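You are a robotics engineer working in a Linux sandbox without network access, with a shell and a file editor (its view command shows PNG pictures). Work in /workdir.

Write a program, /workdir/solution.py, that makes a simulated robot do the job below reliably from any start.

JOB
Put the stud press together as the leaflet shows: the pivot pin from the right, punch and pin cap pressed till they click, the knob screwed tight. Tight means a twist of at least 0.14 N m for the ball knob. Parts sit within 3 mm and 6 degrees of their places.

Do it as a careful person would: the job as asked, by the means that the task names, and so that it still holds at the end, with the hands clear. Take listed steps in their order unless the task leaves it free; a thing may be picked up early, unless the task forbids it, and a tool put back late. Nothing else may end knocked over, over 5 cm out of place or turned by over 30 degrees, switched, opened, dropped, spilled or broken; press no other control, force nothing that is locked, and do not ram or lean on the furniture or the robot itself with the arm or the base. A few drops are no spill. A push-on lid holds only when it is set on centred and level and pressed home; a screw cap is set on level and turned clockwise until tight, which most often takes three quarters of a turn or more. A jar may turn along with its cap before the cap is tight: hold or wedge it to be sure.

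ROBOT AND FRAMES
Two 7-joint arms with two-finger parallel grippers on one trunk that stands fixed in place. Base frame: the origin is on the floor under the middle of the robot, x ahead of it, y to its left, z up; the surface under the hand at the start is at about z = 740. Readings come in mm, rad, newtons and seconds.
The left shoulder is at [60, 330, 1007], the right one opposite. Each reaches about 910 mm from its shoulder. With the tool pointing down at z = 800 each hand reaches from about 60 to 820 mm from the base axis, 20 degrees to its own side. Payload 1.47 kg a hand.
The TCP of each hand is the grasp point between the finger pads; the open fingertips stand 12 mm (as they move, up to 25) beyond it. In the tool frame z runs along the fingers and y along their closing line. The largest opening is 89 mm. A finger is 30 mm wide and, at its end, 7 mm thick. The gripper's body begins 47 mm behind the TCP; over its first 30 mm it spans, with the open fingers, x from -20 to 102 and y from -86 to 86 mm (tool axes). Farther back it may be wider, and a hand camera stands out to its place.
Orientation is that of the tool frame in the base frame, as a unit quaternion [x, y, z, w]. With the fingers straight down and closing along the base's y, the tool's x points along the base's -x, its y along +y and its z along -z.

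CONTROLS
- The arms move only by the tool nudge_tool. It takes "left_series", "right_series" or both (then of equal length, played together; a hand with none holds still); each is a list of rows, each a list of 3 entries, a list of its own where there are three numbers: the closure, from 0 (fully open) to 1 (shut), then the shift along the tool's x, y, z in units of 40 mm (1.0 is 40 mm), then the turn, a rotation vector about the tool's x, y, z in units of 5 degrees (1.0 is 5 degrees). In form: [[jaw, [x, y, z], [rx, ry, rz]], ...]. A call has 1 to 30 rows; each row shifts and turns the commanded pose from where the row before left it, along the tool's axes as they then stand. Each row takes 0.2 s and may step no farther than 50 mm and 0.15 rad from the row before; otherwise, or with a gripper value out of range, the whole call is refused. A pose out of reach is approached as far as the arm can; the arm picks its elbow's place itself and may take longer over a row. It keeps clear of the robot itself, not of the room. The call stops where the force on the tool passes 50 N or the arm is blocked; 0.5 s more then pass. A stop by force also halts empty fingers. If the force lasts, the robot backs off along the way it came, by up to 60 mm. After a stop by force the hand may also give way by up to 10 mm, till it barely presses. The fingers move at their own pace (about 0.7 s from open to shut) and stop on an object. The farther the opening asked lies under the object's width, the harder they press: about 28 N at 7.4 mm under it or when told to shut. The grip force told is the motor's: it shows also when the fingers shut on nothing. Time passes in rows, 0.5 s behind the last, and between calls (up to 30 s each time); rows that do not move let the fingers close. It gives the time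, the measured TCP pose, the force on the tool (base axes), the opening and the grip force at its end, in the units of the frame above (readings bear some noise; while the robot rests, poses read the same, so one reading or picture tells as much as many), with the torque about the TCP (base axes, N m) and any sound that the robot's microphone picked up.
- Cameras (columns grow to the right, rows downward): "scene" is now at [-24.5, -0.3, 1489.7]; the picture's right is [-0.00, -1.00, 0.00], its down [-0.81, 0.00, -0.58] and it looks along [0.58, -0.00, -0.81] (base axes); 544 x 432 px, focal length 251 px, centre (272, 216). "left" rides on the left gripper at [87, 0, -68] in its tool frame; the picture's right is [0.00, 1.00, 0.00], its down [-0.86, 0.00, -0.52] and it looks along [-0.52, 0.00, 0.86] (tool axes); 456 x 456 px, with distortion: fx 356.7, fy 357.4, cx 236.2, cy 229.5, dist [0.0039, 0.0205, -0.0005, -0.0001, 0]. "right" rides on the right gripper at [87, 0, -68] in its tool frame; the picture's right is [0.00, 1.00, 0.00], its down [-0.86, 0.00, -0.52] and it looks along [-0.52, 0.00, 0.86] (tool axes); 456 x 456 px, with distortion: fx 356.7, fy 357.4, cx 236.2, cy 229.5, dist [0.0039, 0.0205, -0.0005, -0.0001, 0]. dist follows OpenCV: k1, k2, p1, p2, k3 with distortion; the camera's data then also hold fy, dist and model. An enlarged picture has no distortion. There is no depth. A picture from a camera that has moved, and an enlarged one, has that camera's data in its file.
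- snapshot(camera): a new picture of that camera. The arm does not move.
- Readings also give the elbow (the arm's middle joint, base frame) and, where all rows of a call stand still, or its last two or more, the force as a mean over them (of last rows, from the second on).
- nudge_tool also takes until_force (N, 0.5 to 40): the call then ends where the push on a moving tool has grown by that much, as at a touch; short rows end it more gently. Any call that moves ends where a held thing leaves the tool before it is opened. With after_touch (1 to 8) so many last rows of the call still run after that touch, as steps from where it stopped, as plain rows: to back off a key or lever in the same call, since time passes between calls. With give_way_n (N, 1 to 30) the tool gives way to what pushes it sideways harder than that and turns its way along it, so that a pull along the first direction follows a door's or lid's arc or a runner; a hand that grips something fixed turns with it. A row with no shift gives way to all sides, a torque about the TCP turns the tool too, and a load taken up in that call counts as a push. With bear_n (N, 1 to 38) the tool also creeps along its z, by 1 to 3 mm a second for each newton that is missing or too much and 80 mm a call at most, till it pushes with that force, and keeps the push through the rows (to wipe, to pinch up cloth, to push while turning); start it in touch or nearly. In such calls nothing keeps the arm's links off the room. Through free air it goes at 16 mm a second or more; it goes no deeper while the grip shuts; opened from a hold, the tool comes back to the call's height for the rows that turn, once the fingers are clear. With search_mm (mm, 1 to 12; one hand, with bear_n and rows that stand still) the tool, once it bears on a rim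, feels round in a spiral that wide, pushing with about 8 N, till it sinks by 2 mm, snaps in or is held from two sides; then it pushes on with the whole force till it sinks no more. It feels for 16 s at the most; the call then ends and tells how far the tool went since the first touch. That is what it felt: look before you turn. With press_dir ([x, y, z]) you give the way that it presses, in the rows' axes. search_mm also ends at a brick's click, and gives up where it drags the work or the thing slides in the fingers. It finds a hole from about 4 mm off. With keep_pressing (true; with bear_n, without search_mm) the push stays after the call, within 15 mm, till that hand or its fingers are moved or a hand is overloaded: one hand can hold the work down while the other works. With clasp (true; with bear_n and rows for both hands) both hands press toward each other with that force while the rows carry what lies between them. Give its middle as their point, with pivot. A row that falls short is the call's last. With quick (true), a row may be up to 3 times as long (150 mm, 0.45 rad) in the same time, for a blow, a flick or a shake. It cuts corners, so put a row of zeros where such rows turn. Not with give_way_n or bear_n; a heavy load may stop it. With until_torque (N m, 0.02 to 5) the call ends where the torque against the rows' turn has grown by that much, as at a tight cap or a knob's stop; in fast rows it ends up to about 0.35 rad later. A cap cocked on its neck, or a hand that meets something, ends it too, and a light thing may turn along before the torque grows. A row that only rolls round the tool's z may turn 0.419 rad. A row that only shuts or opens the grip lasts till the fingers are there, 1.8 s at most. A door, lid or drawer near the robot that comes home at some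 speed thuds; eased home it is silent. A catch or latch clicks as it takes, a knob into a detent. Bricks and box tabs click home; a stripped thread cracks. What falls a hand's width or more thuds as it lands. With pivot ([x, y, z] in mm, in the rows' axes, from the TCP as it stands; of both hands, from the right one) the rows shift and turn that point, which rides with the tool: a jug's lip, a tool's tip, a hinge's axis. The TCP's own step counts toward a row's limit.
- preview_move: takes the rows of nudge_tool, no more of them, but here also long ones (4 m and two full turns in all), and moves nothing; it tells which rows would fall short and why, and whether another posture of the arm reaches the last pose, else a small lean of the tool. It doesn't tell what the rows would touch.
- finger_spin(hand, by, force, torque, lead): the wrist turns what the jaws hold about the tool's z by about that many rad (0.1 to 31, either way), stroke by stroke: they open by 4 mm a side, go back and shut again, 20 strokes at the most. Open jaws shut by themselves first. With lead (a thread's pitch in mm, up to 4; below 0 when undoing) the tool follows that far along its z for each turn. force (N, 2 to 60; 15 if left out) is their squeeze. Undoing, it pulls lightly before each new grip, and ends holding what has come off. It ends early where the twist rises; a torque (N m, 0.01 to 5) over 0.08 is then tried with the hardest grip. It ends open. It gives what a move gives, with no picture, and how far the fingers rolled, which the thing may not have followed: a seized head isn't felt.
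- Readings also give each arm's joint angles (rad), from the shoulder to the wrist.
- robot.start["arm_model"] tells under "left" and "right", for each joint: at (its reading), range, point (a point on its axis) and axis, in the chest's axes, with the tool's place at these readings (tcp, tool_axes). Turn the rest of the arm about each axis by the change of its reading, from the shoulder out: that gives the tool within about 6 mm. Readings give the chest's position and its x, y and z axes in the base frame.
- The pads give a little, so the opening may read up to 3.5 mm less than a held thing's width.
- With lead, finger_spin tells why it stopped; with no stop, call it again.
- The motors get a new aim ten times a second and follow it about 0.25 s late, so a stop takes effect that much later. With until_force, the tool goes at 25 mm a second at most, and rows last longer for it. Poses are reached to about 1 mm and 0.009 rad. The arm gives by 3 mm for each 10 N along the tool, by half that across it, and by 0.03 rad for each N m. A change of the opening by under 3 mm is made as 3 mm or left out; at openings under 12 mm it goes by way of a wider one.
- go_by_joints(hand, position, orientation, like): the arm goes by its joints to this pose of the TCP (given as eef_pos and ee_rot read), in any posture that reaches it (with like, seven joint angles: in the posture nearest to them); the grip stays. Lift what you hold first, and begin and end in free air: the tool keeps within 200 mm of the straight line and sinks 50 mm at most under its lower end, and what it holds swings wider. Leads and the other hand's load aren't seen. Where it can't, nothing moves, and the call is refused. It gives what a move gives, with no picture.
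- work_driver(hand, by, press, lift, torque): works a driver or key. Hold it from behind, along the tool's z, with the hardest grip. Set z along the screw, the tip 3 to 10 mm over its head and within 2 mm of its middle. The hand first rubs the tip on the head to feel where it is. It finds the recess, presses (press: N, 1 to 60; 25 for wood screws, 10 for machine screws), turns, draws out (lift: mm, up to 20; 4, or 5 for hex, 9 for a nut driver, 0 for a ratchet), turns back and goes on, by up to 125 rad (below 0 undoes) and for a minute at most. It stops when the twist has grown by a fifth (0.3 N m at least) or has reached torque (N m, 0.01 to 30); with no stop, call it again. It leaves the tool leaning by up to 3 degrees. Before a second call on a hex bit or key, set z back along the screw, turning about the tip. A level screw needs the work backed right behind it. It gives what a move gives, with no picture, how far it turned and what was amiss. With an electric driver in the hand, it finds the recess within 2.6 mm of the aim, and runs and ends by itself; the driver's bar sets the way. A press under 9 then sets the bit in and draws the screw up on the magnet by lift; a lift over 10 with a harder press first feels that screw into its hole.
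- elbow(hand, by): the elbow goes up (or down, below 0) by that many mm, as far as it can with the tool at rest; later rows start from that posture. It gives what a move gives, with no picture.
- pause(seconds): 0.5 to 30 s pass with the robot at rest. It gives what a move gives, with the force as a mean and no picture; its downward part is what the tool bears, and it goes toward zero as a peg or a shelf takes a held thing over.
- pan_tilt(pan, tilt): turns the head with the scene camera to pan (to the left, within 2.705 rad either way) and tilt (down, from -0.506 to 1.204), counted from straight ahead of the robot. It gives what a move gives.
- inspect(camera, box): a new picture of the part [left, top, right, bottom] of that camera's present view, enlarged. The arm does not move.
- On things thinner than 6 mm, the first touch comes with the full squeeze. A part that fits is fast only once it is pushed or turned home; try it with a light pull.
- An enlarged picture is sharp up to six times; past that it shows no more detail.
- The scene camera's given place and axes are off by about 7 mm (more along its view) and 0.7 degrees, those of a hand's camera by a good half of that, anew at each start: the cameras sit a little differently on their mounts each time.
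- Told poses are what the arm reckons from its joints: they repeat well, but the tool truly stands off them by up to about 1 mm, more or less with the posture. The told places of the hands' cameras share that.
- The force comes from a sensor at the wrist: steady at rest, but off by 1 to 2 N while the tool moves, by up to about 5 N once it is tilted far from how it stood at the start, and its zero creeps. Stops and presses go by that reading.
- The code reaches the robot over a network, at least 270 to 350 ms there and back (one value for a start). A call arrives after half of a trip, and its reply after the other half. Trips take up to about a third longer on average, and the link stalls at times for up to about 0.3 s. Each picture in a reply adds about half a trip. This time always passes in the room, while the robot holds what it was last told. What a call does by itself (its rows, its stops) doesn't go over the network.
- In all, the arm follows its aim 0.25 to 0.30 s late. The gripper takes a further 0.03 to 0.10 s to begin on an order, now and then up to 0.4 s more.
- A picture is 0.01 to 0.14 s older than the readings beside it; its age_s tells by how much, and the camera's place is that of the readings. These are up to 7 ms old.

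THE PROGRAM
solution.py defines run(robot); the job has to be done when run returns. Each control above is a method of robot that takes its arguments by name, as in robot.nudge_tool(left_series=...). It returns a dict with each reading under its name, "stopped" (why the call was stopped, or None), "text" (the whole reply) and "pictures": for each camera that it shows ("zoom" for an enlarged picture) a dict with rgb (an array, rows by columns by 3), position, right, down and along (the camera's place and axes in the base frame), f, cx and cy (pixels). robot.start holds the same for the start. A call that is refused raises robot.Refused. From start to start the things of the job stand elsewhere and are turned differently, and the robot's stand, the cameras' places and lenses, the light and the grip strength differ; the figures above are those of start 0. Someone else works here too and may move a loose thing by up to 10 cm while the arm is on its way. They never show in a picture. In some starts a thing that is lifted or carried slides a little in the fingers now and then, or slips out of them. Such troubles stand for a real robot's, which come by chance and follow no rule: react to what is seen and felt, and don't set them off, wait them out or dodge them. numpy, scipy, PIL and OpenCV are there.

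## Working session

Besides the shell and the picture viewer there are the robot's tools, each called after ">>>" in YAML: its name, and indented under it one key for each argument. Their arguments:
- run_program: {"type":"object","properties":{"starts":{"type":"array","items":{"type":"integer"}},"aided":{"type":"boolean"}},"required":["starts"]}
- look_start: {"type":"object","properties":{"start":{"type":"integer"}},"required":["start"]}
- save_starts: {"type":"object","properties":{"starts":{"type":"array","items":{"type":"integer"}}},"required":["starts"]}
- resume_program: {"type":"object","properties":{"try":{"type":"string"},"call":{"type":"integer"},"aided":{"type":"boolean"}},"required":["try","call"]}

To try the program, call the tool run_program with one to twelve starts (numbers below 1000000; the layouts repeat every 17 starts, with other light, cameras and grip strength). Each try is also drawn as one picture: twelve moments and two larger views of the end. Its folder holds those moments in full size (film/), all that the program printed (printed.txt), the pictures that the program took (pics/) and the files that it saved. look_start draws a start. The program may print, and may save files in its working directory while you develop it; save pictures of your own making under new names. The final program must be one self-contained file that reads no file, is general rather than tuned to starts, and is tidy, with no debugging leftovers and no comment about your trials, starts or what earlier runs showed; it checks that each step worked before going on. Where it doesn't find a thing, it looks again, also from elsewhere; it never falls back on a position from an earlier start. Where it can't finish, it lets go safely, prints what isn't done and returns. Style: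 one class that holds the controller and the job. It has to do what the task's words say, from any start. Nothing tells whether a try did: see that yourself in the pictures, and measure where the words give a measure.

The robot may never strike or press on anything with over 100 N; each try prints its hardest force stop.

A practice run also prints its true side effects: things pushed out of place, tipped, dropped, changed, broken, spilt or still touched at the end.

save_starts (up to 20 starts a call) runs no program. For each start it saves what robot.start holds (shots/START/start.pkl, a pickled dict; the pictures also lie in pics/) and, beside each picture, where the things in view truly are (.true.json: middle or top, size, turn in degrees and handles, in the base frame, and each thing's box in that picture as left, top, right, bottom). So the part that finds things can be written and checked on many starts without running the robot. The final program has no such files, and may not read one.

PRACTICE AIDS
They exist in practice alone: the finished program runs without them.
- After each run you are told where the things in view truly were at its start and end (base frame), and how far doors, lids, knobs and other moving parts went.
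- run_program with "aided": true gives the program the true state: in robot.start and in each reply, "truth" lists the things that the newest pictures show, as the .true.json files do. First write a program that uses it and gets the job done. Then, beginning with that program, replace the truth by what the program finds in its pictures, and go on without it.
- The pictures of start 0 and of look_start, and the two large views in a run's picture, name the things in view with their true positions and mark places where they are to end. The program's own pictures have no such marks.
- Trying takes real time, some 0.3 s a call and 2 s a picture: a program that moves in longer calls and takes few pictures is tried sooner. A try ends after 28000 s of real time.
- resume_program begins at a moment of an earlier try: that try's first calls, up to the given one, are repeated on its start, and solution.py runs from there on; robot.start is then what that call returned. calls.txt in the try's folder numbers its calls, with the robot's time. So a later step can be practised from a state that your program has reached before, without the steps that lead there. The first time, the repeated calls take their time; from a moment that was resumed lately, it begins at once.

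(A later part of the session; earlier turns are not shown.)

```bash
cd /workdir && cat src/c_eye.py
```

```text
    # ------------------------------------------------------------ seeing

    def eye(self, view):
        """The pose of the camera that took a picture."""
        return inv(self.station[view.camera]) @ view.told @ self.mount[view.camera]

    def look(self, camera, point=None, radius=None, tiles=1):
        """An undistorted picture, enlarged round a point if one is given, put together from tiles."""
        plain = self.plain[camera]
        middle = half = plain.size / 2
        if point is not None:
            eye = self.eye(plain) if camera == 'scene' else self.tool(camera) @ CAMERA @ self.mount[camera]
            ahead = carry(inv(eye), np.array(point, float))
            half = np.clip(plain.f * radius / max(ahead[2], 1) * half / half.min(), half / 6, half)
            middle = np.clip(project(plain, ahead), half, plain.size - half)
        whole, side = None, 2 * half / (0.95 * tiles + 0.05)
        for corner in itertools.product(range(tiles), repeat=2):
            corner = middle - half + 0.95 * side * corner
            corners = np.round([corner, corner + side]).astype(int).ravel().tolist()
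            tile = self.call('inspect', camera=camera, box=corners)['pictures']['zoom']
            if whole is None:
                size = (np.array(tile['rgb'].shape[:2]) * (0.95 * tiles + 0.05)).astype(int) - 8 * (tiles - 1)
                whole = dict(tile, rgb=np.full((*size, 3), np.nan, np.float32))
            scale = whole['f'] / tile['f']
            shift = [whole[key] - 0.5 - scale * (tile[key] - 0.5) for key in ('cx', 'cy')]
            laid = cv2.warpAffine(
                np.float32(tile['rgb']) + 1, np.c_[np.eye(2) * scale, shift], size[::-1],
                flags=cv2.INTER_NEAREST if tiles == 1 else cv2.INTER_LINEAR, borderValue=(np.nan,) * 3)
            ratio = whole['rgb'] / laid
            gain = np.nanmedian(ratio, (0, 1)) if np.isfinite(ratio).any() else 1
            whole['rgb'] = np.where(np.isnan(whole['rgb']), laid * gain, whole['rgb'])
        whole['rgb'] = np.nan_to_num(whole['rgb'], nan=np.nanmedian(whole['rgb']))
        return picture(camera, whole, sum((moved(self.body(hand), self.station[hand]) for hand in self.hands), []))

    def screens(self, view, name):
        """All that may hide a thing in a picture."""
        arms = [thing for thing in view.arms if distance(view.told[None, :3, 3], [thing])[0] > 12]
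        arms = moved(arms, inv(self.station[view.camera]))
        if name in SHAPES:
            return arms + self.fixtures([name]) + solids(self.leaflet[:1])
        return arms + [solid for part, at in self.parts.items() for solid in solids(SHAPES[part], at)]

    def template(self, name, direction, count):
        """About count points, with tangents, of a thing's outline as seen from a direction."""
        key = name, *direction, count
        if key not in self.templates:
            points, tangents = outline(self.looks[name][0], MIDDLES[name] + unit(direction) * 700, 1.5)
            if name == 'ram' and direction[0] > 1:  # the polished shaft shows a streak along its axis
                streak = np.array([(9, 0, z) for z in range(4, 84, 3)])
                points, tangents = np.vstack([points, streak]), np.vstack([tangents, 0 * streak + UP])
            flat = points - np.outer(points @ unit(direction), unit(direction))
            apart = np.sort(np.unique(np.round(flat / 2.5), axis=0, return_index=True)[1])
            chosen = apart[np.linspace(0, len(apart) - 1, count).astype(int)]
            self.templates[key] = points[chosen].astype(np.float32), tangents[chosen].astype(np.float32)
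        return self.templates[key]

    def depth_map(self, view, name):
        """How far each pixel may look for a thing: up to other things, and not at all on their edges."""
        if name not in view.maps:
            rays = np.mgrid[2:view.size[1]:4, 2:view.size[0]:4][::-1].transpose(1, 2, 0)
            rays = np.dstack([(rays - view.centre) / view.f, np.ones(rays.shape[:2])])
            eye = self.eye(view)
            things = moved(self.screens(view, name), inv(eye))
            depth = 2000 * (1 - cover(2000 * rays.reshape(-1, 3), np.zeros(3), things).reshape(rays.shape[:2]))
            depth[[0, -1]] = depth[:, [0, -1]] = -100
            depth = cv2.resize(depth.astype(np.float32) + 4, view.size, interpolation=cv2.INTER_NEAREST)
            if name in SHAPES:
                known = sum((moved(SHAPES[part], at) for part, at in self.parts.items() if part != name),
                            moved(LOOKS['frame'][0], self.frame) + BOARD + RING)
                points = carry(inv(eye), outline(known, eye[:3, 3], 1.5)[0])
                points = points[sample(view, depth, project(view, points)) > points[:, 2] - 4]
                for pixel, away in zip(project(view, points), points[:, 2]):
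                    cv2.circle(depth, np.round(pixel).astype(int), int(1.5 + 1.5 * view.f / max(away, 60)), -100, -1)
            view.maps[name] = depth
        return view.maps[name]

    def match(self, name, poses, view, blur, count=60):
        """A picture's evidence for a thing at each pose: below 0 where it should show there and doesn't."""
        _, colour, marks, _ = self.looks[name]
        depth, poses = self.depth_map(view, name), (inv(self.eye(view)) @ poses).astype(np.float32)
        marks = carry(poses, np.array(marks, np.float32))
        middles, pixels = marks.mean(1), project(view, marks)
        seen = sample(view, depth, pixels) > marks[..., 2]
        score = -0.15 * seen.mean(1)
        white = self.white.get(view.camera, np.full(3, np.median(view.rgb)))
        hue = ((sample(view, tint_map(view, colour, white), pixels) * seen).sum(1) + 0.01) / (seen.sum(1) + 0.02)
        shown = np.flatnonzero(inside(view, project(view, middles), -60) & (middles[:, 2] > 30) & (hue > 0.1))
        poses, middles, hue = poses[shown], middles[shown], np.minimum(0.2 + 1.3 * hue[shown, None], 1)
        toward = -unit(np.einsum('nij,ni->nj', poses[:, :3, :3], middles))
        if name in ROUND:
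            poses = poses @ pose(turn=np.degrees(np.arctan2(toward[:, 1:2], toward[:, :1])) * UP).astype(np.float32)
            toward = np.c_[norm(toward[:, :2], axis=1), 0 * shown, toward[:, 2]]
        groups = np.round(toward * 6).astype(int)
        codes = (groups + 6) @ [1, 13, 169]
        for code in np.unique(codes):
            chosen = np.flatnonzero(codes == code)
            points, tangents = self.template(name, groups[chosen[0]], count)
            points, tangents = carry(poses[chosen], points), tangents @ poses[chosen, :3, :3].transpose(0, 2, 1)
            x, y = (tangents[..., i] * points[..., 2] - points[..., i] * tangents[..., 2] for i in (0, 1))
            pixels = project(view, points)
            edges = sample(view, edge_map(view, blur * view.f / np.median(middles[chosen, 2])), pixels)
            agreed = (edges[..., 0] * (x * x - y * y) + edges[..., 1] * 2 * x * y) / (x * x + y * y + 1e-3)
            seen = sample(view, depth, pixels) > points[..., 2]
            score[shown[chosen]] = ((agreed * hue[chosen] - 0.15) * seen).mean(1)
        return score

    def narrow(self, name, poses, views, stages, axes=np.eye(3), doubt=None):
        """Jitters and selects poses in stages of (blur, kept, shift, turn); the best one and its evidence."""
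        for blur, kept, shift, turn in stages:
            poses = np.repeat(poses, max(1, 1500 // len(poses)), axis=0)
            jitter = self.rng.normal(size=(2, len(poses), 3)) * self.rng.uniform(0, 1.3, (len(poses), 1))
            middles = carry(poses, MIDDLES[name][None])[:, 0]
            poses = pose(middles + (jitter[0] * shift) @ axes.T, (jitter[1] * turn) @ axes.T) @ pose(-middles) @ poses
            scores = np.array([self.match(name, poses, view, blur) for view in views]).T
            best = np.argsort((doubt(poses) if doubt else 0) - scores.sum(1))[:kept]
            poses, scores = poses[best], scores[best]
        return poses[0], scores[0]

    def fit(self, name, views, model, leeway, start=0.0, reaches=(5, 3, 2, 2)):
        """Parameters, expected within leeway of 0, that lay the shapes' edges on those of the pictures.

        model(parameters, k) is the shapes' pose in the frame of camera k.  Also tells the share of
        the visible edges that was found in each picture.
        """
        shapes, leeway = self.looks[name][0], np.array(leeway, float)
        found = 0 * leeway + start
        screens = [moved(self.screens(view, name), inv(self.eye(view))) for view in views]
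        for reach in reaches:
            slopes, offsets, weights, owners = [], [], [], []
            for k, view in enumerate(views):
                at = model(found, k)
                step = 5 * norm(carry(at, shapes[0][1][:3, 3])) / view.f
                points, tangents = outline(shapes, inv(at)[:3, 3], step)
                ahead = carry(at, points)
                seen = (inside(view, project(view, ahead), 4) & (ahead[:, 2] > 30)
                        & (cover(ahead, np.zeros(3), screens[k], 1.5) == 0))
                if not seen.any():
                    continue
                points, pixels = points[seen], project(view, ahead[seen])
                normals = unit(project(view, carry(at, points + 0.1 * tangents[seen])) - pixels)[:, ::-1] * [1, -1]
                offset, clear = nearest_edges(view, pixels, normals, reach)
                slope = np.array([((project(view, carry(model(found + 0.01 * nudge, k), points)) - pixels)
                                   * normals).sum(1) / 0.01 for nudge in np.eye(len(found))]).T
                for values, new in zip((slopes, offsets, weights, owners),
                                       (slope, offset + slope @ found, clear, np.full(len(clear), k))):
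                    values.append(new)
            if not slopes:
                return found, np.zeros(len(views))
            slopes, offsets, weights, owners = map(np.concatenate, (slopes, offsets, weights, owners))
            for scale in (reach / 2, reach / 3, reach / 3):
                weighted = slopes.T * weights / (1 + ((offsets - slopes @ found) / scale) ** 2) * 0.3
                found = np.linalg.solve(weighted @ slopes + np.diag(leeway ** -2), weighted @ offsets)
        good = (abs(offsets - slopes @ found) < 1.2) & (weights > 0.15)
        return found, np.bincount(owners, good, len(views)) / np.maximum(np.bincount(owners, None, len(views)), 20)

    def ground(self, points):
        """The height of what lies under some points."""
        height = np.full(len(points), TABLE)
        for _, at, half in solids(BOARD) + solids(CASTING[:2], self.frame):
            over = (abs((points[:, :2] - at[:2, 3]) @ at[:2, :2]) < half[:2]).all(1)
            height[over] = np.maximum(height[over], at[2, 3] + half[2])
        return height

    def resting(self, name, spots, yaws, heights=None):
        """The poses in which a thing may rest with its middle over some spots."""
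        shapes, _, marks, tilts = self.looks[name]
        out = []
        for tilt in tilts:
            for yaw in [0] if name in ROUND and tilt % 180 == 0 else yaws:
                at = pose(turn=(0, 0, yaw)) @ pose(turn=(tilt, 0, 0)) @ pose(-np.mean(marks, 0))
                points = skin(solids(shapes, at), 6)
                foot = points[points[:, 2] < points[:, 2].min() + 1].mean(0)
                floor = self.ground(spots + foot[:2]) - points[:, 2].min() if heights is None else heights
                out.append(np.float32(pose(np.c_[spots, floor + 0 * spots[:, 0]]) @ at))
        return np.concatenate(out)

    def search(self, name, views, poses, blur=4.0, rivals=12):
        """The best of many poses, bettered, and each picture's evidence for it."""
        scores = np.concatenate([sum(self.match(name, some, view, blur, 36) for view in views)
                                 for some in np.array_split(poses, len(poses) // 100000 + 1)])
        poses, found = poses[np.argsort(-scores)[:20000]], []
        length = np.ptp(skin(solids(self.looks[name][0]), 30), axis=0).max()
        spin = 50 * blur / length
        stages = [(blur * size, kept, np.array([1, 1, 0.4]) * blur * size, np.array([1.2, 1.2, 2]) * spin * size)
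                  for size, kept in ((0.75, 60), (0.5, 25), (0.35, 10), (0.25, 1))]
        while len(poses) and len(found) < rivals:
            middles = carry(poses, MIDDLES[name][None])[:, 0]
            axes = poses[:, :3, 2:3] if name in ROUND else poses[:, :3, :3]
            alike = (norm(middles - middles[0], axis=1) < 15 + length / 4) & ((axes * axes[0]).sum(1).min(1) > 0.8)
            found.append(self.narrow(name, poses[alike][:60], views, stages))
            poses = poses[~alike]
        return max(found, key=lambda pair: pair[1].sum())

    def refine(self, name, at, views, shift, turn, axes=np.eye(3), rough=None):
        """A pose bettered by the pictures' edges, within so many mm and degrees along the given axes."""
        eyes, middle = [inv(self.eye(view)) for view in views], carry(at, MIDDLES[name])
        start = np.eye(4) if rough is None else pose(-middle) @ rough @ inv(at) @ pose(middle)
        start = np.r_[start[:3, 3] @ axes, Rotation.from_matrix(start[:3, :3]).as_rotvec(degrees=True) @ axes]

        def changed(by):
            return pose(middle + axes @ by[:3], axes @ by[3:6]) @ pose(-middle) @ at

        def model(by, k):  # each view has a depth of its own, so that a part's apparent size doesn't place it
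            return pose(unit(carry(eyes[k], middle)) * by[6 + k]) @ eyes[k] @ changed(by)

        depths = np.full(len(views), 5.0 if name in ROUND else 0.01)
        found, shares = self.fit(name, views, model, np.r_[shift, turn, depths], np.r_[start, 0 * depths])
        return changed(found), shares

    def anchored(self, view):
        """The view, with its camera's place put right by the edges of the press in it."""
        at, shares = self.refine('frame', self.frame, [view], [0.7] * 3, [0.12] * 3)
        if shares[0] > 0.5:
            station = self.station[view.camera]
            view.told = station @ self.frame @ inv(at) @ inv(station) @ view.told
        return view

    def press_moved(self, hand):
        """Whether the head's camera, or else the hand's, shows the press elsewhere than it was."""
        shifts = np.mgrid[-110:111:5, -110:111:5, 0:1].reshape(3, -1).T
        near, scores = norm(shifts, axis=1) < 20, 0
        for camera in 'scene', hand:
            view = self.look(camera, carry(self.frame, MIDDLES['frame']), 260)
            scores = scores + self.match('frame', pose(shifts) @ self.frame, view, 3)
            if scores[near].max() > scores[~near].max() + 0.03:
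                return False
        return scores[near].max() < scores[~near].max() - 0.1

    def follow_frame(self):
        """Notes how far the press has been pushed, and with it all that belongs on it."""
        rough, shift, turn = self.frame, np.array([3, 3, 0.001]), np.array([0.001, 0.001, 1.5])
        for wide in False, True:
            if wide:
                spots = np.mgrid[-150:150:6, -150:150:6].reshape(2, -1).T
                poses = self.resting('frame', spots, np.arange(-40, 41, 4), heights=MIDDLES['frame'][2])
                rough = self.search('frame', [self.look('scene', (10, 0, 100), 330)], poses, 5, 3)[0]
                rough = pose((*rough[:2, 3], 0), UP * np.degrees(np.arctan2(rough[1, 0], rough[0, 0])))
            view = self.look('scene', carry(rough, np.array([10, 0, 100])), 170)
            rough, _ = self.narrow('frame', rough[None], [view], [(3, 20, shift, turn), (1, 1, shift / 3, turn / 3)])
            at, shares = max((self.refine('frame', pose((x, 0, 0)) @ rough, [view], shift, turn)
                              for x in (0, -4, 4, -8, 8)), key=lambda fit: fit[1][0])
            if shares[0] > 0.75:
                change, self.frame = at @ inv(self.frame), at
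                self.goals = {name: change @ goal for name, goal in self.goals.items()}
                self.parts.update({name: change @ self.parts[name] for name in self.done})
                return

    def measure(self, name, cameras, shift=(3, 3, 3), turn=(3, 3, 3), focus=None):
        """Betters a part's pose from close pictures and tells their evidence for it.

        The part may be off by about shift and turn: along the tool's axes if a hand holds it.
        """
        at, holder = self.place(name), self.holder(name)
        point, radius = focus or (MIDDLES[name], {'lever': 105, 'ram': 70}.get(name, 42))
        views = [self.look(camera, carry(at, np.array(point)), radius) for camera in cameras]
        if distance(carry(at, np.array([point])), solids(FRAME, self.frame))[0] < 60:
            views = [self.anchored(view) for view in views]
        axes = self.tool(holder)[:3, :3] if holder else np.eye(3)
        stages = [(blur, kept, np.multiply(shift, size), np.multiply(turn, size)) for blur, kept, size in (
            (2.5, 100, 1), (1.2, 60, 0.6), (0.8, 30, 0.4), (0.6, 10, 0.25), (0.6, 1, 0.1))]

        def doubt(poses):
            off = (carry(poses, MIDDLES[name][None])[:, 0] - carry(at, MIDDLES[name])) @ axes / shift
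            tipped = np.degrees(np.cross(at[:3, 2], poses[:, :3, 2])) @ axes / turn
            return 0.02 * (off ** 2 + tipped ** 2).sum(1)

        rough, evidence = self.narrow(name, at[None], views, stages, axes, doubt)
        if holder:  # it may also have slid or swung far between the pads
            x, z, swing = np.mgrid[-15:16:2.5, -15:16:2.5, -60:61:3].reshape(3, -1, 1)
            pads = self.tool(holder) @ pose((0, 0, 18))
            slid = pads @ pose(x * (1, 0, 0) + z * UP, swing * (0, 1, 0)) @ inv(pads) @ at
            slid = slid[np.argsort(-sum(self.match(name, slid, view, 2.5) for view in views))[:300]]
            pinched = carry(inv(at), pads[None, :3, 3])
            rival, support = self.narrow(name, slid, views, [
                (blur, kept, np.array([1, 0.4, 1]) * blur, np.array([0.3, 1, 0.3]) * blur)
                for blur, kept in ((2, 100), (1.2, 30), (0.8, 10), (0.6, 1))], axes,
                lambda poses: 0.008 * norm(carry(poses, pinched)[:, 0] - pads[:3, 3], axis=1))
            if support.sum() > max(evidence.sum() + 0.12, 0.25):
                at, rough, evidence = realigned(at, rival) if name in ROUND else rival, rival, support
        if name == 'lever' and name not in self.done:  # its long edges still match when it is shifted along them
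            shifts = np.arange(-110, 111, 2)
            slid = rough @ pose(shifts[:, None] * (1, 0, 0))
            scores = sum(self.match(name, slid, view, 1.5, 200) for view in views)
            if scores.max() > scores[abs(shifts) < 12].max() + 0.08:
                at = rough = slid[scores.argmax()]
        rough = realigned(at, rough) if name in ROUND else rough
        fine, _ = self.refine(name, at, views, shift, turn, axes, rough)
        if evidence.max() > 0.1:
            self.put(name, realigned(at, fine) if name in ROUND else fine)
        return evidence

    def watch(self, hand, points, across=None, keep_off=(), name=None):
        """Takes a hand to where its camera sees some points, if possible square to another line of sight."""
        points, things = np.array(points, float), self.room(hand) + list(keep_off)
        screens = self.room(hand, [name])
        tools, costs = [], []
        for azimuth, height, away in itertools.product(np.radians(range(0, 360, 30)), (0.15, 0.6, 1.5, 6), (190, 260)):
            toward = -unit([np.cos(azimuth), np.sin(azimuth), height])
            eye = pointing(points.mean(0) - toward * away, toward, UP)
            cost = 8 * (cover(points, eye[:3, 3], screens) > 0).mean() + away / 150
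            cost += 0 if across is None else 4 * (toward @ unit(across)) ** 2
            tools += [eye @ pose(turn=(0, 0, roll)) @ inv(CAMERA) for roll in range(0, 360, 90)]
            costs += [cost] * 4
        costs += np.maximum(35 - self.hand_gap(np.array(tools), self.width(hand), things, 15), 0) * 0.3
        plan = self.best(hand, np.array(tools)[:, None], things, [self.width(hand)], costs, 60)
        if plan.path is None:
            raise RuntimeError(f'the {hand} camera finds no place to look from')
        self.travel(hand, plan.path[0], plan.posture)

    def calibrate(self, view, doubt):
        """Measures the press in one more picture and adjusts that camera's mount and station to all of them."""
        camera = view.camera
        stages = [(doubt * size, kept, doubt * size, doubt * size / 8)
                  for size, kept in ((1, 60), (0.5, 20), (0.25, 5), (0.1, 1))]
        at, _ = self.narrow('press', np.eye(4)[None], [view], stages)
        before = self.station[camera]
        self.station[camera] = before @ at
        at, shares = self.refine('press', np.eye(4), [view], [5] * 3, [2] * 3)
        ahead, self.station[camera] = inv(self.eye(view)) @ at, before
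        if shares[0] < 0.5:
            return False
        view.maps.clear()
        self.sightings[camera].append((view, ahead))
        views, aheads = zip(*self.sightings[camera])
        level = pose(before[:3, 3], UP * np.degrees(np.arctan2(before[1, 0], before[0, 0])))
        leeway = np.array([100] * 3 + [0.1, 0.1, 10] + [4, 4, 6] + [0.5] * 3 + [0.3] * 3 * len(views))
        corners = np.array([[0, -60, 30], [0, 60, 30], [-40, 0, 180], [80, 0, 200], [60, 0, 0]], float)

        def model(by, k):
            return (inv(pose(by[12:].reshape(-1, 3)[k]) @ views[k].told @ pose(by[6:9], by[9:12]))
                    @ level @ pose(by[:3], by[3:6]))

        def misfit(by):
            return np.concatenate([by / leeway] + [(carry(model(by, k), corners) - carry(seen, corners)).ravel() / 2
                                                   for k, seen in enumerate(aheads)])

        by = least_squares(misfit, 0 * leeway).x
        for _ in range(2):
            self.station[camera], self.mount[camera] = level @ pose(by[:3], by[3:6]), pose(by[6:9], by[9:12])
            by, shares = self.fit('press', views, model, leeway, start=by, reaches=(4, 2))
        self.station[camera], self.mount[camera] = level @ pose(by[:3], by[3:6]), pose(by[6:9], by[9:12])
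        wood = np.mgrid[-125:135:8, -235:235:8, 1:2].reshape(3, -1).T
        pixels = project(view, carry(inv(self.eye(view)), wood))
        shown = inside(view, pixels) & (cover(wood, self.eye(view)[:3, 3], self.screens(view, 'knob')) == 0)
        if shown.sum() > 300:
            self.white.setdefault(camera, np.median(sample(view, view.rgb, pixels[shown]), 0) / WOOD)
        return True

    def find_press(self):
        """Finds the press with the head's camera, turning the head if need be, and then the leaflet."""
        spots = np.mgrid[250:800:12, -400:400:12].reshape(2, -1).T
        poses = self.resting('press', spots, np.arange(-32, 33, 4), heights=119)
        for turn in (None, (0.0, 0.95), (0.4, 0.85), (-0.4, 0.85)):
            if turn:
                self.call('pan_tilt', pan=turn[0], tilt=turn[1])
            self.station['scene'] = BENCH_TOP
            wide = self.plain['scene'] = self.look('scene')
            at, evidence = self.search('press', [wide], poses, 10, 3)
            self.station['scene'] = self.station['scene'] @ at
            if evidence[0] > 0.15 and self.calibrate(self.look('scene', (0, 0, 0), 330), 5):
                break
        else:
            raise RuntimeError("the press can't be found")
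        self.station = dict.fromkeys(self.station, self.station['scene'])
        spots = np.mgrid[200:520:14, -400:480:14].reshape(2, -1).T
        at, evidence = self.search('leaflet', [wide], self.resting('leaflet', spots, np.arange(-40, 41, 4)), 10, 3)
        stand = pose((*at[:2, 3], TABLE), UP * np.degrees(np.arctan2(at[1, 0], at[0, 0])))
        self.leaflet = moved(LEAFLET, stand) if evidence[0] > 0.2 else [box((200, 500), (-200, 500), (TABLE, 270))]

    def outlooks(self, hand):
        """Tool poses from which a hand's camera sees its side of the board; the first two see all of it."""
        side = SIDE[hand]
        return [pointing((-30, side * 150, 340), (-0.25, 0, -1), (-1, 0, 0)),
                pointing((10, side * 150, 340), (0.25, 0, -1), (1, 0, 0)),
                self.frame @ pointing((-10, side * 70, 290), (0, -side * 0.2, -1), (0, side, 0)),
                self.frame @ pointing((0, side * 150, 225), (0.1, -side, -0.15), UP)]

    def set_up(self):
        """Finds the press, measures it with each camera and takes the first survey pictures."""
        for hand in self.hands:
            self.open_to(hand, 89)
            self.park(hand)
        shapes, colour, marks, tilts = LOOKS['frame']
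        shapes, marks = moved(shapes, self.frame) + BOARD + RING, carry(self.frame, np.array(marks))
        self.looks['press'] = shapes, colour, marks, tilts
        self.templates, self.sightings = {}, {camera: [] for camera in self.plain}
        self.find_press()
        self.parts = dict(SOCKETS)
        self.views = [self.look('scene', (30, 0, 0), 330, 2)]
        for hand in self.hands:
            for k, outlook in enumerate(self.outlooks(hand)):
                self.travel(hand, outlook)
                if k < 2:
                    view = self.look(hand, tiles=2)
                    self.views.append(view)
                else:
                    view = self.look(hand, carry(self.frame, np.array([10, 0, 130])), 130)
                self.calibrate(view, 4 if self.sightings[hand] else 12)
            if len(self.sightings[hand]) < 3:
                raise RuntimeError(f"the {hand} camera can't make out the press")
            self.park(hand)
        self.ready = True

    def take_survey(self, shift=0):
        """Fresh pictures of the whole board from the head and from each free hand."""
        free = [hand for hand in self.hands if hand not in self.held]
        for hand in free:
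            self.park(hand)
        self.views.append(self.look('scene', (30 + shift, 0, 0), 330, 2))
        for hand in free:
            for outlook in self.outlooks(hand)[:2]:
                self.travel(hand, pose((shift, 0, abs(shift) / 2)) @ outlook)
                self.views.append(self.look(hand, tiles=2))
            self.park(hand)

    def locate(self, name):
        """Finds a loose part in the survey's pictures; while it is in doubt, looks closer or from elsewhere."""
        spots = np.mgrid[-270:330:6, -300:330:6].reshape(2, -1).T
        spots = spots[distance(np.c_[spots, self.ground(spots) + 12], self.fixtures() + solids(NEIGHBOURS)) > 6]
        homes = np.float32([SOCKETS.get(name, self.goals[name]), self.goals[name]])
        poses = np.r_[self.resting(name, spots, np.arange(0, 360, 10)), homes]
        free = [hand for hand in self.hands if hand not in self.held]
        shifts, examined = [-120, 120] + [0] * (not self.views), []
        while True:
            at, evidence = self.search(name, self.views, poses) if self.views else (np.eye(4), np.zeros(1))
            middle = carry(at, MIDDLES[name])
            for view in self.views:
                view.maps.clear()
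            if evidence.sum() > 0.7 and (evidence > 0.1).sum() > 1 and np.sort(evidence)[-3:].sum() > 0.45:
                break
            again = sum(norm(middle - spot) < 25 for spot in examined)
            if evidence.sum() > 0.2 and again < 2 and len(examined) < 6 and free:
                hand = free[0] if middle[1] > 0 else free[-1]
                points = carry(at, np.array(LOOKS[name][2], float))
                self.watch(hand, points + UP * 3, middle - self.eye(self.views[-1])[:3, 3])
                self.views.append(self.look(hand, middle, 110))
                self.park(hand)
                examined.append(middle)
            elif shifts:
                self.take_survey(shifts.pop())
            else:
                raise RuntimeError(f"the {name} can't be found")
        if name != 'spring':
            at = self.refine(name, at, self.views, [2] * 3, [3] * 3)[0]
        self.parts[name] = self.settled(name, at)

    def settled(self, name, at):
        """The resting pose that lies close to a measured one, if there is one."""
        middle, (x, y, _) = carry(at, MIDDLES[name]), at[:3, 2]
        if name in SOCKETS and norm(carry(SOCKETS[name], MIDDLES[name]) - middle) < 4.5 and angle(at[:3, 2], -UP) < 15:
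            return SOCKETS[name]
        yaw = np.arctan2(x, -y) if name in ROUND else np.arctan2(at[1, 0], at[0, 0])
        for rest in self.resting(name, middle[None, :2], [np.degrees(yaw)]):
            leeway = {'knob': 25, 'lever': 3}.get(name, 12 if abs(rest[2, 2]) > 0.99 else 5)
            if (angle(rest[:3, 2], at[:3, 2]) < leeway and norm(carry(rest, MIDDLES[name]) - middle) < 4.5
                    and (name in ROUND or abs(rest[2, 0] - at[2, 0]) < 0.03)):
                return rest
        return at

    def survey(self):
        """Locates all parts whose place isn't known."""
        for name in ('lever', 'knob', 'cap', 'die', 'punch', 'ram', 'spring', 'pin'):
            if name not in self.parts and not self.holder(name):
                self.locate(name)
        self.views = []
```

```bash
cd /workdir && sed -n 1,330p src/d_job.py
```

```text
    # ------------------------------------------------------------ taking parts

    def best(self, hand, paths, things, widths, extra=0.0, tries=24):
        """Of some paths the one with the most room and the best posture, as a plan."""
        if not len(paths):
            return NO_PLAN
        paths = np.array(paths)
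        gaps = np.min([self.hand_gap(paths.reshape(-1, 4, 4), width, things) for width in widths], axis=0)
        gaps = gaps.reshape(len(paths), -1)
        costs = np.maximum(10 - gaps, 0).mean(1) * 0.25 + np.where(gaps.min(1) > 0.4, extra, np.inf)
        order = [i for i in np.argsort(costs)[:tries] if np.isfinite(costs[i])]
        plans = [SimpleNamespace(cost=costs[i] + cost, path=paths[i], posture=posture, opening=max(widths))
                 for i, (cost, posture) in zip(order, self.postures(hand, paths[order], things) if order else [])]
        return min([NO_PLAN] + plans, key=lambda plan: plan.cost)

    def spins(self, name):
        """The turns about its axis after which a part looks the same."""
        return [pose(turn=(0, 0, turn)) for turn in range(0, 360, 15 if name in ROUND else 360)]

    def sag(self, name, tool, grip):
        """A cost for the weight of the heavy ram swinging it about the line between the pads."""
        return (name == 'ram') * abs(np.cross(carry(grip, MIDDLES[name]) - (0, 0, 15), tool[2, :3])[1]) / 15

    def plan_pick(self, hand, name, grip, width, at=None, things=None, alone=False):
        """A way to a grip on a part; alone: as if the other arm were parked."""
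        at = self.place(name) if at is None else at
        paths = [[at @ spin @ inv(grip) @ pose((0, 0, -back)) for back in (55, 25, 0)] for spin in self.spins(name)]
        things = things or self.room(hand, [name], alone and not self.held)
        costs = np.array([self.sag(name, path[-1], grip) for path in paths])
        plan = self.best(hand, paths, things, (width + SPARE, width), costs)
        if plan.path is None and not self.holder(name):  # in a tight spot the fingers open less
            plan = self.best(hand, paths, things, (width + SPARE / 2.5, width), costs + 6)
        return plan

    def plan_fit(self, hand, name, grip, width, alone=False):
        """A way to the part's place on which the hand's camera can see it."""
        paths, blind, backs = [], [], (HOVER[name], min(HOVER[name], 0))
        mouth = carry(self.goals[name], UP * -5)
        for spin in self.spins(name)[::12 if name == 'knob' else 1]:  # jaws across the lever can centre it
            hover, home = (self.goals[name] @ pose((0, 0, -back)) @ spin @ inv(grip) for back in backs)
            paths.append([hover @ pose((0, 0, -45)), hover, home])
            blind.append(cover(mouth[None], (home @ CAMERA)[:3, 3], solids(FRAME, self.frame))[0])
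        things = self.room(hand, [name] + ['ram'] * (name == 'punch'), alone)
        if name == 'punch':  # the other hand is to come down on the ram
            things += solids([lathe([(250, 130), (600, 130)], self.frame)])
        return self.best(hand, paths, things, (width + 8, width), 2.0 * np.sign(blind))

    def insist(self, planner, hand, name, grip, width):
        """A plan from a planner, whose search is random and so gets a few goes."""
        for _ in range(4):
            plan = planner(hand, name, grip, width)
            if plan.path is not None:
                return plan
        raise RuntimeError(f'the {hand} hand finds no room for the {name}')

    def lose(self, name, trouble):
        """Gives a step up; the part has to be looked for again."""
        self.parts.pop(name, None)
        raise RuntimeError(trouble)

    def go_to(self, hand, name, plan):
        """Takes a hand to the start of a plan and looks at the part again; tells how far off it is."""
        self.open_to(hand, plan.opening)
        self.travel(hand, plan.path[0], plan.posture)
        before = self.place(name)
        if self.holder(name):
            self.measure(name, self.hands, (3, 1, 3), (2, 5, 2))
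        elif name not in self.done:
            seen = self.measure(name, [hand], (3, 3, 0.6), (0.5, 0.5, 4)).max() > 0.1
            if not seen or norm((self.place(name) - before)[:3, 3]) > 20:
                self.lose(name, f'the {name} is no longer where it was')
        return self.place(name) @ inv(before)

    def pick(self, hand, name, grip, width):
        """Takes a part from where it lies, or from the other hand."""
        giver, plan = self.holder(name), self.insist(self.plan_pick, hand, name, grip, width)
        target = self.go_to(hand, name, plan) @ plan.path[-1]
        self.slide(hand, target @ pose((0, 0, -35)))
        if not self.slide(hand, target, until_force=7):
            self.lose(name, f'the {hand} hand met something on its way to the {name}')
        self.open_to(hand, 0)
        if not -4 < self.width(hand) - width < 3:
            self.lose(name, f'the {hand} hand missed the {name}')
        if giver:
            self.let_go(giver)
        self.held[hand] = name, grip
        self.parts.pop(name)

    def let_go(self, hand, back=50):
        """Opens a hand and backs it off its part."""
        name, grip = self.held.pop(hand)
        self.parts[name] = self.tool(hand) @ grip
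        self.open_to(hand, self.width(hand) + SPARE)
        self.slide(hand, self.tool(hand) @ pose((0, 0, -back)), 12)

    def pass_over(self, giver, grips):
        """Holds a part out and takes it with the other hand in one of these grips; tells if there was a way."""
        taker, (name, grip) = self.other(giver), self.held[giver]
        if taker in self.held:
            return False
        offers = [pose((-30, 0, height), (-SIDE[giver] * pitch, 0, 0)) @ pose(turn=(0, 180, 0)) @ pose(turn=UP * roll)
                  for pitch, height in [(90, 290), (50, 290), (10, 290)] + [(135, 370)] * (name == 'ram')
                  for roll in range(0, 360, 45)]
        found = self.postures(giver, [[offer] for offer in offers], self.room(giver, alone=True))
        droop = [3 * (name == 'ram') * ((offer @ grip)[:2, 2] ** 2).sum() + self.sag(name, offer, grip)
                 for offer in offers]
        choices = []
        for i in np.argsort([cost + sag for (cost, _), sag in zip(found, droop)]):
            cost, posture = found[i]
            if np.isfinite(cost) and sum(np.isfinite(choice[0]) for choice in choices) < 6:
                things = self.room(taker, alone=True) + self.body(giver, posture, ARM_MARGIN)
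                choices += [(cost + droop[i] + 0.3 * k
                             + self.plan_pick(taker, name, *new, offers[i] @ grip, things).cost, i, k)
                            for k, new in enumerate(grips)]
        cost, i, k = min(choices + [(np.inf, 0, 0)])
        if np.isfinite(cost):
            self.park(taker)
            self.travel(giver, offers[i], found[i][1])
            self.pick(taker, name, *grips[k])
        return np.isfinite(cost)

    def lay_down(self, hand, passes=2):
        """Sets what a hand holds on a free spot of the board or into its socket, if need be by the other hand."""
        (name, grip), things = self.held[hand], self.room(hand)
        rests = self.resting(name, np.mgrid[-100:120:25, -150:220:25].reshape(2, -1).T, np.arange(0, 360, 30))
        points = carry(rests, skin(solids(SHAPES[name]), 12))
        room = distance(points + UP * 14, solids(BOARD[:1]) + [t for t in self.fixtures() if t[2][1] < 200], 40).min(1)
        stable = (rests[:, 2, 2] > 0.99) | (rests[:, 2, 2] < 0) | (name == 'lever')
        rests = rests[(room > 20) & stable & (abs(points[..., :2]).max(1) < (132, 240)).all(1)]
        tools = np.array([rest @ spin @ inv(grip) for rest in rests for spin in self.spins(name)]).reshape(-1, 4, 4)
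        tools = list(self.rng.permutation(tools[tools[:, 2, 2] < -0.6])[:300])
        tools += [SOCKETS[name] @ spin @ inv(grip) for spin in self.spins(name) if name in SOCKETS]
        costs = np.array([norm(tool[:2, 3] + (60, 0)) / 100 + 3 * norm((tool @ grip)[:2, 2]) for tool in tools])
        paths = [[pose(UP * 55) @ tool, pose(UP * 5) @ tool] for tool in tools]
        plan = self.best(hand, paths, things, [self.width(hand) + SPARE], costs)
        if plan.path is None:
            if passes and self.pass_over(hand, ALL_GRIPS[name]):
                return self.lay_down(self.other(hand), passes - 1)
            raise RuntimeError(f'no room to lay the {name} down')
        self.travel(hand, plan.path[0], plan.posture)
        self.push_in(hand, pose(UP * -5) @ plan.path[1], -UP, 3, 6)
        self.slide(hand, pose(UP * -90) @ self.tool(hand), 1.5, until_force=3)
        self.let_go(hand)

    def shove(self, name):
        """Pushes a part that no hand can take toward more room, with the shut fingers."""
        points = carry(self.parts[name], skin(solids(SHAPES[name]), 5))
        middle, floor = (points.min(0) + points.max(0)) / 2, points[:, 2].min()
        walls = [(kind, at, half) for kind, at, half in self.room('left', [name], True)
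                 if at[2, 3] + abs(at[2, :3]) @ half > floor + 4]
        paths, costs = [], []
        for turn, length in itertools.product(range(0, 360, 15), (25, 50, 75, 100)):
            way, across = pose(turn=UP * turn)[:3, :2].T
            shifts = np.linspace(0, length, 8)[:, None] * way
            gaps = distance(points + shifts[:, None], walls).min(1)
            if gaps.min() < np.clip(gaps[0], -1, 3) - 1 or np.ptp(self.ground((middle + shifts)[:, :2])):
                continue
            rear = ((points[abs((points - middle) @ across) < 9] - middle) @ way).min()
            end = middle[None] + shifts[-1]
            gain = distance(end, walls, 45)[0] / 5 + distance(end, solids(CASTING, self.frame), 150)[0] / 30
            for side, (camera, aside) in itertools.product((-1, 1), ((way, 0), (across, -11), (across, 11))):
                start = middle + way * (rear - 20) + across * aside + UP * (floor + 28 - middle[2])
                paths.append([pointing(start + by, -UP, camera * side) for by in (UP * 55, 0, way * (length + 5))])
                costs.append(abs(aside) / 10 + length / 100 - gain)
        plans = {hand: self.best(hand, paths, self.room(hand, [name], True), [0], costs) for hand in self.hands}
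        hand, plan = min(plans.items(), key=lambda pair: pair[1].cost)
        if plan.path is not None:
            self.park(self.other(hand))
            change = self.go_to(hand, name, plan)
            if self.slide(hand, change @ plan.path[1], until_force=5):
                self.slide(hand, change @ plan.path[2], 4, until_force=6)

    def fitting_grips(self, name, hands):
        """The grips from which these hands can fit a part, as (cost, hand, grip)."""
        grips = HEAD_GRIPS[name][:1 if name == 'pin' else None]  # the hand on the lever leaves room for no other
        ways = [(self.plan_fit(hand, name, *grip, True).cost + 0.8 * k, hand, grip)
                for hand in hands for k, grip in enumerate(grips)]
        return [way for way in ways if np.isfinite(way[0])]

    def easiest(self, name, ways):
        """Of some (cost, hand, grip) the hand and grip that take a part best; None if there's no room for any."""
        costs = [np.inf if hand in self.held else cost + self.plan_pick(hand, name, *grip, alone=True).cost
                 for cost, hand, grip in ways]
        return ways[np.argmin(costs)][1:] if np.isfinite(min(costs + [np.inf])) else None

    def take_up(self, name, fitting):
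        """Lifts a loose part in one of the fitting grips, or else in a grip from which it can be passed on."""
        way = self.easiest(name, fitting)
        if not way and not self.held:
            costs = {hand: min([cost for cost, fitter, _ in fitting if fitter == hand] + [8]) for hand in self.hands}
            stems = [(costs[self.other(hand)], hand, grip) for hand in self.hands for grip in STEM_GRIPS.get(name, [])]
            heads = [(costs[hand] + 4, hand, grip) for hand in self.hands for grip in HEAD_GRIPS[name]]
            way = self.easiest(name, stems + heads)
            if not way:
                self.shove(name)
        if not way:
            self.lose(name, f'no hand can take the {name}')
        hand, grip = way
        if not self.held:
            self.park(self.other(hand))
        self.pick(hand, name, *grip)
        if not self.slide(hand, pose(UP * 55) @ self.tool(hand), until_force=12):
            self.let_go(hand)
            self.lose(name, f'the {name} is stuck')

    def fetch(self, name, hands):
        """Gets a part into one of these hands so that it can be fitted; tells the hand."""
        fitting = self.fitting_grips(name, hands)
        if not fitting:
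            raise RuntimeError(f'no room to fit the {name}')
        finals = {hand: [grip for _, fitter, grip in fitting if fitter == hand] for hand in self.hands}
        for turn in range(8):
            if not self.holder(name):
                self.take_up(name, fitting)
            hand = self.holder(name)
            grip = self.held[hand][1]
            final = any(angle(grip[:3, 2], wanted[:3, 2]) < 12 and norm(grip[:3, 3] - wanted[:3, 3]) < 12
                        for wanted, _ in finals[hand])
            if final and any(self.plan_fit(hand, name, grip, self.width(hand), True).cost < np.inf for _ in range(3)):
                return hand
            if name == 'knob' or not (self.pass_over(hand, finals[self.other(hand)])
                                      or turn % 3 < 2 and self.pass_over(hand, ALL_GRIPS[name])):
                self.lay_down(hand)
        raise RuntimeError(f"the {name} can't be gripped the right way")

    # ------------------------------------------------------------ fitting parts

    def tool_for(self, name, back):
        """The tool's pose that holds a part so many mm before its place."""
        hand, goal = self.holder(name), self.goals[name] @ pose((0, 0, -back))
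        return (realigned(self.place(name), goal) if name in ROUND else goal) @ inv(self.held[hand][1])

    def sits(self, name, short=0):
        """Whether a part is in its place, or in line and no more than so many mm short of it."""
        off = inv(self.goals[name]) @ self.place(name)
        off[2, 3] -= np.clip(off[2, 3], -short, 0)
        if name == 'knob':  # it goes along with the lever's side play
            off[1, 3] /= 3
        return norm(off[:3, 3]) < (3.5 if name == 'spring' else 2.7) and angle(off[:3, 2], UP) < 6

    def present(self, name, backs=(20, 0), focus=None):
        """Holds a part in line before its place, as the cameras see it from each distance back."""
        hand = self.holder(name)
        helper, grip = self.other(hand), self.held[hand][1]
        if helper not in self.held:
            self.park(helper)
        plan = self.insist(self.plan_fit, hand, name, grip, self.width(hand))
        self.travel(hand, plan.path[0], plan.posture)
        self.slide(hand, plan.path[1] @ pose((0, 0, -backs[0])))
        if helper not in self.held:
            swept = [solid for tool in plan.path for solid in solids(sum(gripper(self.width(hand) + SPARE), []), tool)]
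            points = np.vstack([carry(at, np.array(WATCHED[name])) for at in (self.place(name), self.goals[name])])
            self.watch(helper, points, points[0] - (self.tool(hand) @ CAMERA)[:3, 3], swept, name)
        if name == 'knob':
            self.measure('lever', self.plain, (0.5, 1.5, 0.7), (0.5, 0.5, 1), ((130, 0, -10), 62))
            self.goals[name] = pose(carry(self.parts['lever'], np.array([LEVER_ARM, 0, -10])), DOWN)
        for back, size in zip(backs, (1, 0.4)):
            if size < 1:
                self.slide(hand, self.tool_for(name, HOVER[name]) @ pose((0, 0, -back)), 8)
            self.measure(name, self.plain, np.multiply((3, 1, 3), size), np.multiply((1.5, 4, 1.5), size), focus)
            if (angle(self.place(name)[:3, 2], self.goals[name][:3, 2]) > 13
                    or norm((self.held[hand][1] - grip)[:3, 3]) > 25):
                raise RuntimeError(f'the {name} has moved in the fingers')
        self.slide(hand, self.tool_for(name, HOVER[name]) @ pose((0, 0, -backs[-1])), 8)

    def feel_depth(self, name):
        """Sets a part's tip on the face beside its hole, which tells how far off the hand's camera sees it."""
        hand, goal = self.holder(name), self.goals[name]
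        start, beside = self.tool_for(name, HOVER[name]), pose(UP * -10)
        self.slide(hand, beside @ start)
        if not self.slide(hand, beside @ self.tool_for(name, HOVER[name] - 14), 1, until_force=2.5):
            tip = carry(self.place(name), UP * SHAPES[name][0][2][-1, 0])
            sight = tip - (self.tool(hand) @ CAMERA)[:3, 3]
            short = (goal[:3, 3] - tip) @ goal[:3, 2]
            self.put(name, pose(sight * np.clip(short, -5, 5) / (sight @ goal[:3, 2])) @ self.place(name))
        self.slide(hand, beside @ start)
        self.slide(hand, self.tool_for(name, HOVER[name]))

    def push_in(self, hand, home, axis, force, slack, pitch=0.45, mate=None):
        """Takes the tool along an axis to a pose; where it meets a rim, it tries again a little to each side.

        A mate is (hand, near, far, farther): that hand holds what the rims from near to far before home belong to,
        and does the searching there; from far to farther the two hands take turns.
        """
        across = np.linalg.svd([axis])[2][1:]
        rim, middle, aside, tries = np.inf, np.zeros(3), np.zeros(3), 0
        while tries < 25:
            self.slide(hand, pose(aside + axis * 2.5) @ home, 1.5, until_force=force)
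            short = (home[:3, 3] - self.tool(hand)[:3, 3]) @ axis
            if short < slack:
                return True
            if short < rim - 1.5:
                rim, middle, tries, rest = short, aside, 0, mate and self.tool(mate[0])
            tries += 1
            shift = pitch * np.sqrt(tries) * np.array([np.cos(2.4 * tries), np.sin(2.4 * tries)]) @ across
            shared = bool(mate) and mate[1] < rim < mate[3 - tries % 2]
            aside = middle + shift * (not shared)
            self.slide(hand, pose(aside - axis * (rim + 2)) @ home)
            if mate and mate[1] < rim < mate[3]:
                self.slide(mate[0], pose(shift * shared) @ rest)
        return False

    def seat(self, name, force=4, slack=1.5, **options):
        """Pushes a part that is in line into its place."""
        hand, axis = self.holder(name), self.goals[name][:3, 2]
        if not self.push_in(hand, self.tool_for(name, 0), axis, force, slack, **options):
            raise RuntimeError(f"the {name} doesn't go in")

    def check(self, name, short=0):
        """Makes sure that the cameras see a part in its place; if they don't, one looks from close by."""
        for again in False, True:
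            self.parts[name] = self.goals[name]
            if again:
                self.clear()
                self.follow_frame()
                hand = 'left' if name == 'cap' or 'right' in self.held else 'right'
                self.watch(hand, carry(self.goals[name], np.array(WATCHED[name], float)), name=name)
            seen = self.measure(name, self.plain, (1.5,) * 3, (2,) * 3).max() > 0.1
            if seen and self.sits(name, short):
                if name in ('spring', 'ram'):
                    self.parts[name] = self.goals[name]
                return
        if name in self.done:
            self.done.remove(name)
        if not seen:
            del self.parts[name]
        raise RuntimeError(f"the {name} isn't in its place")

    def resists(self, hand, way):
```

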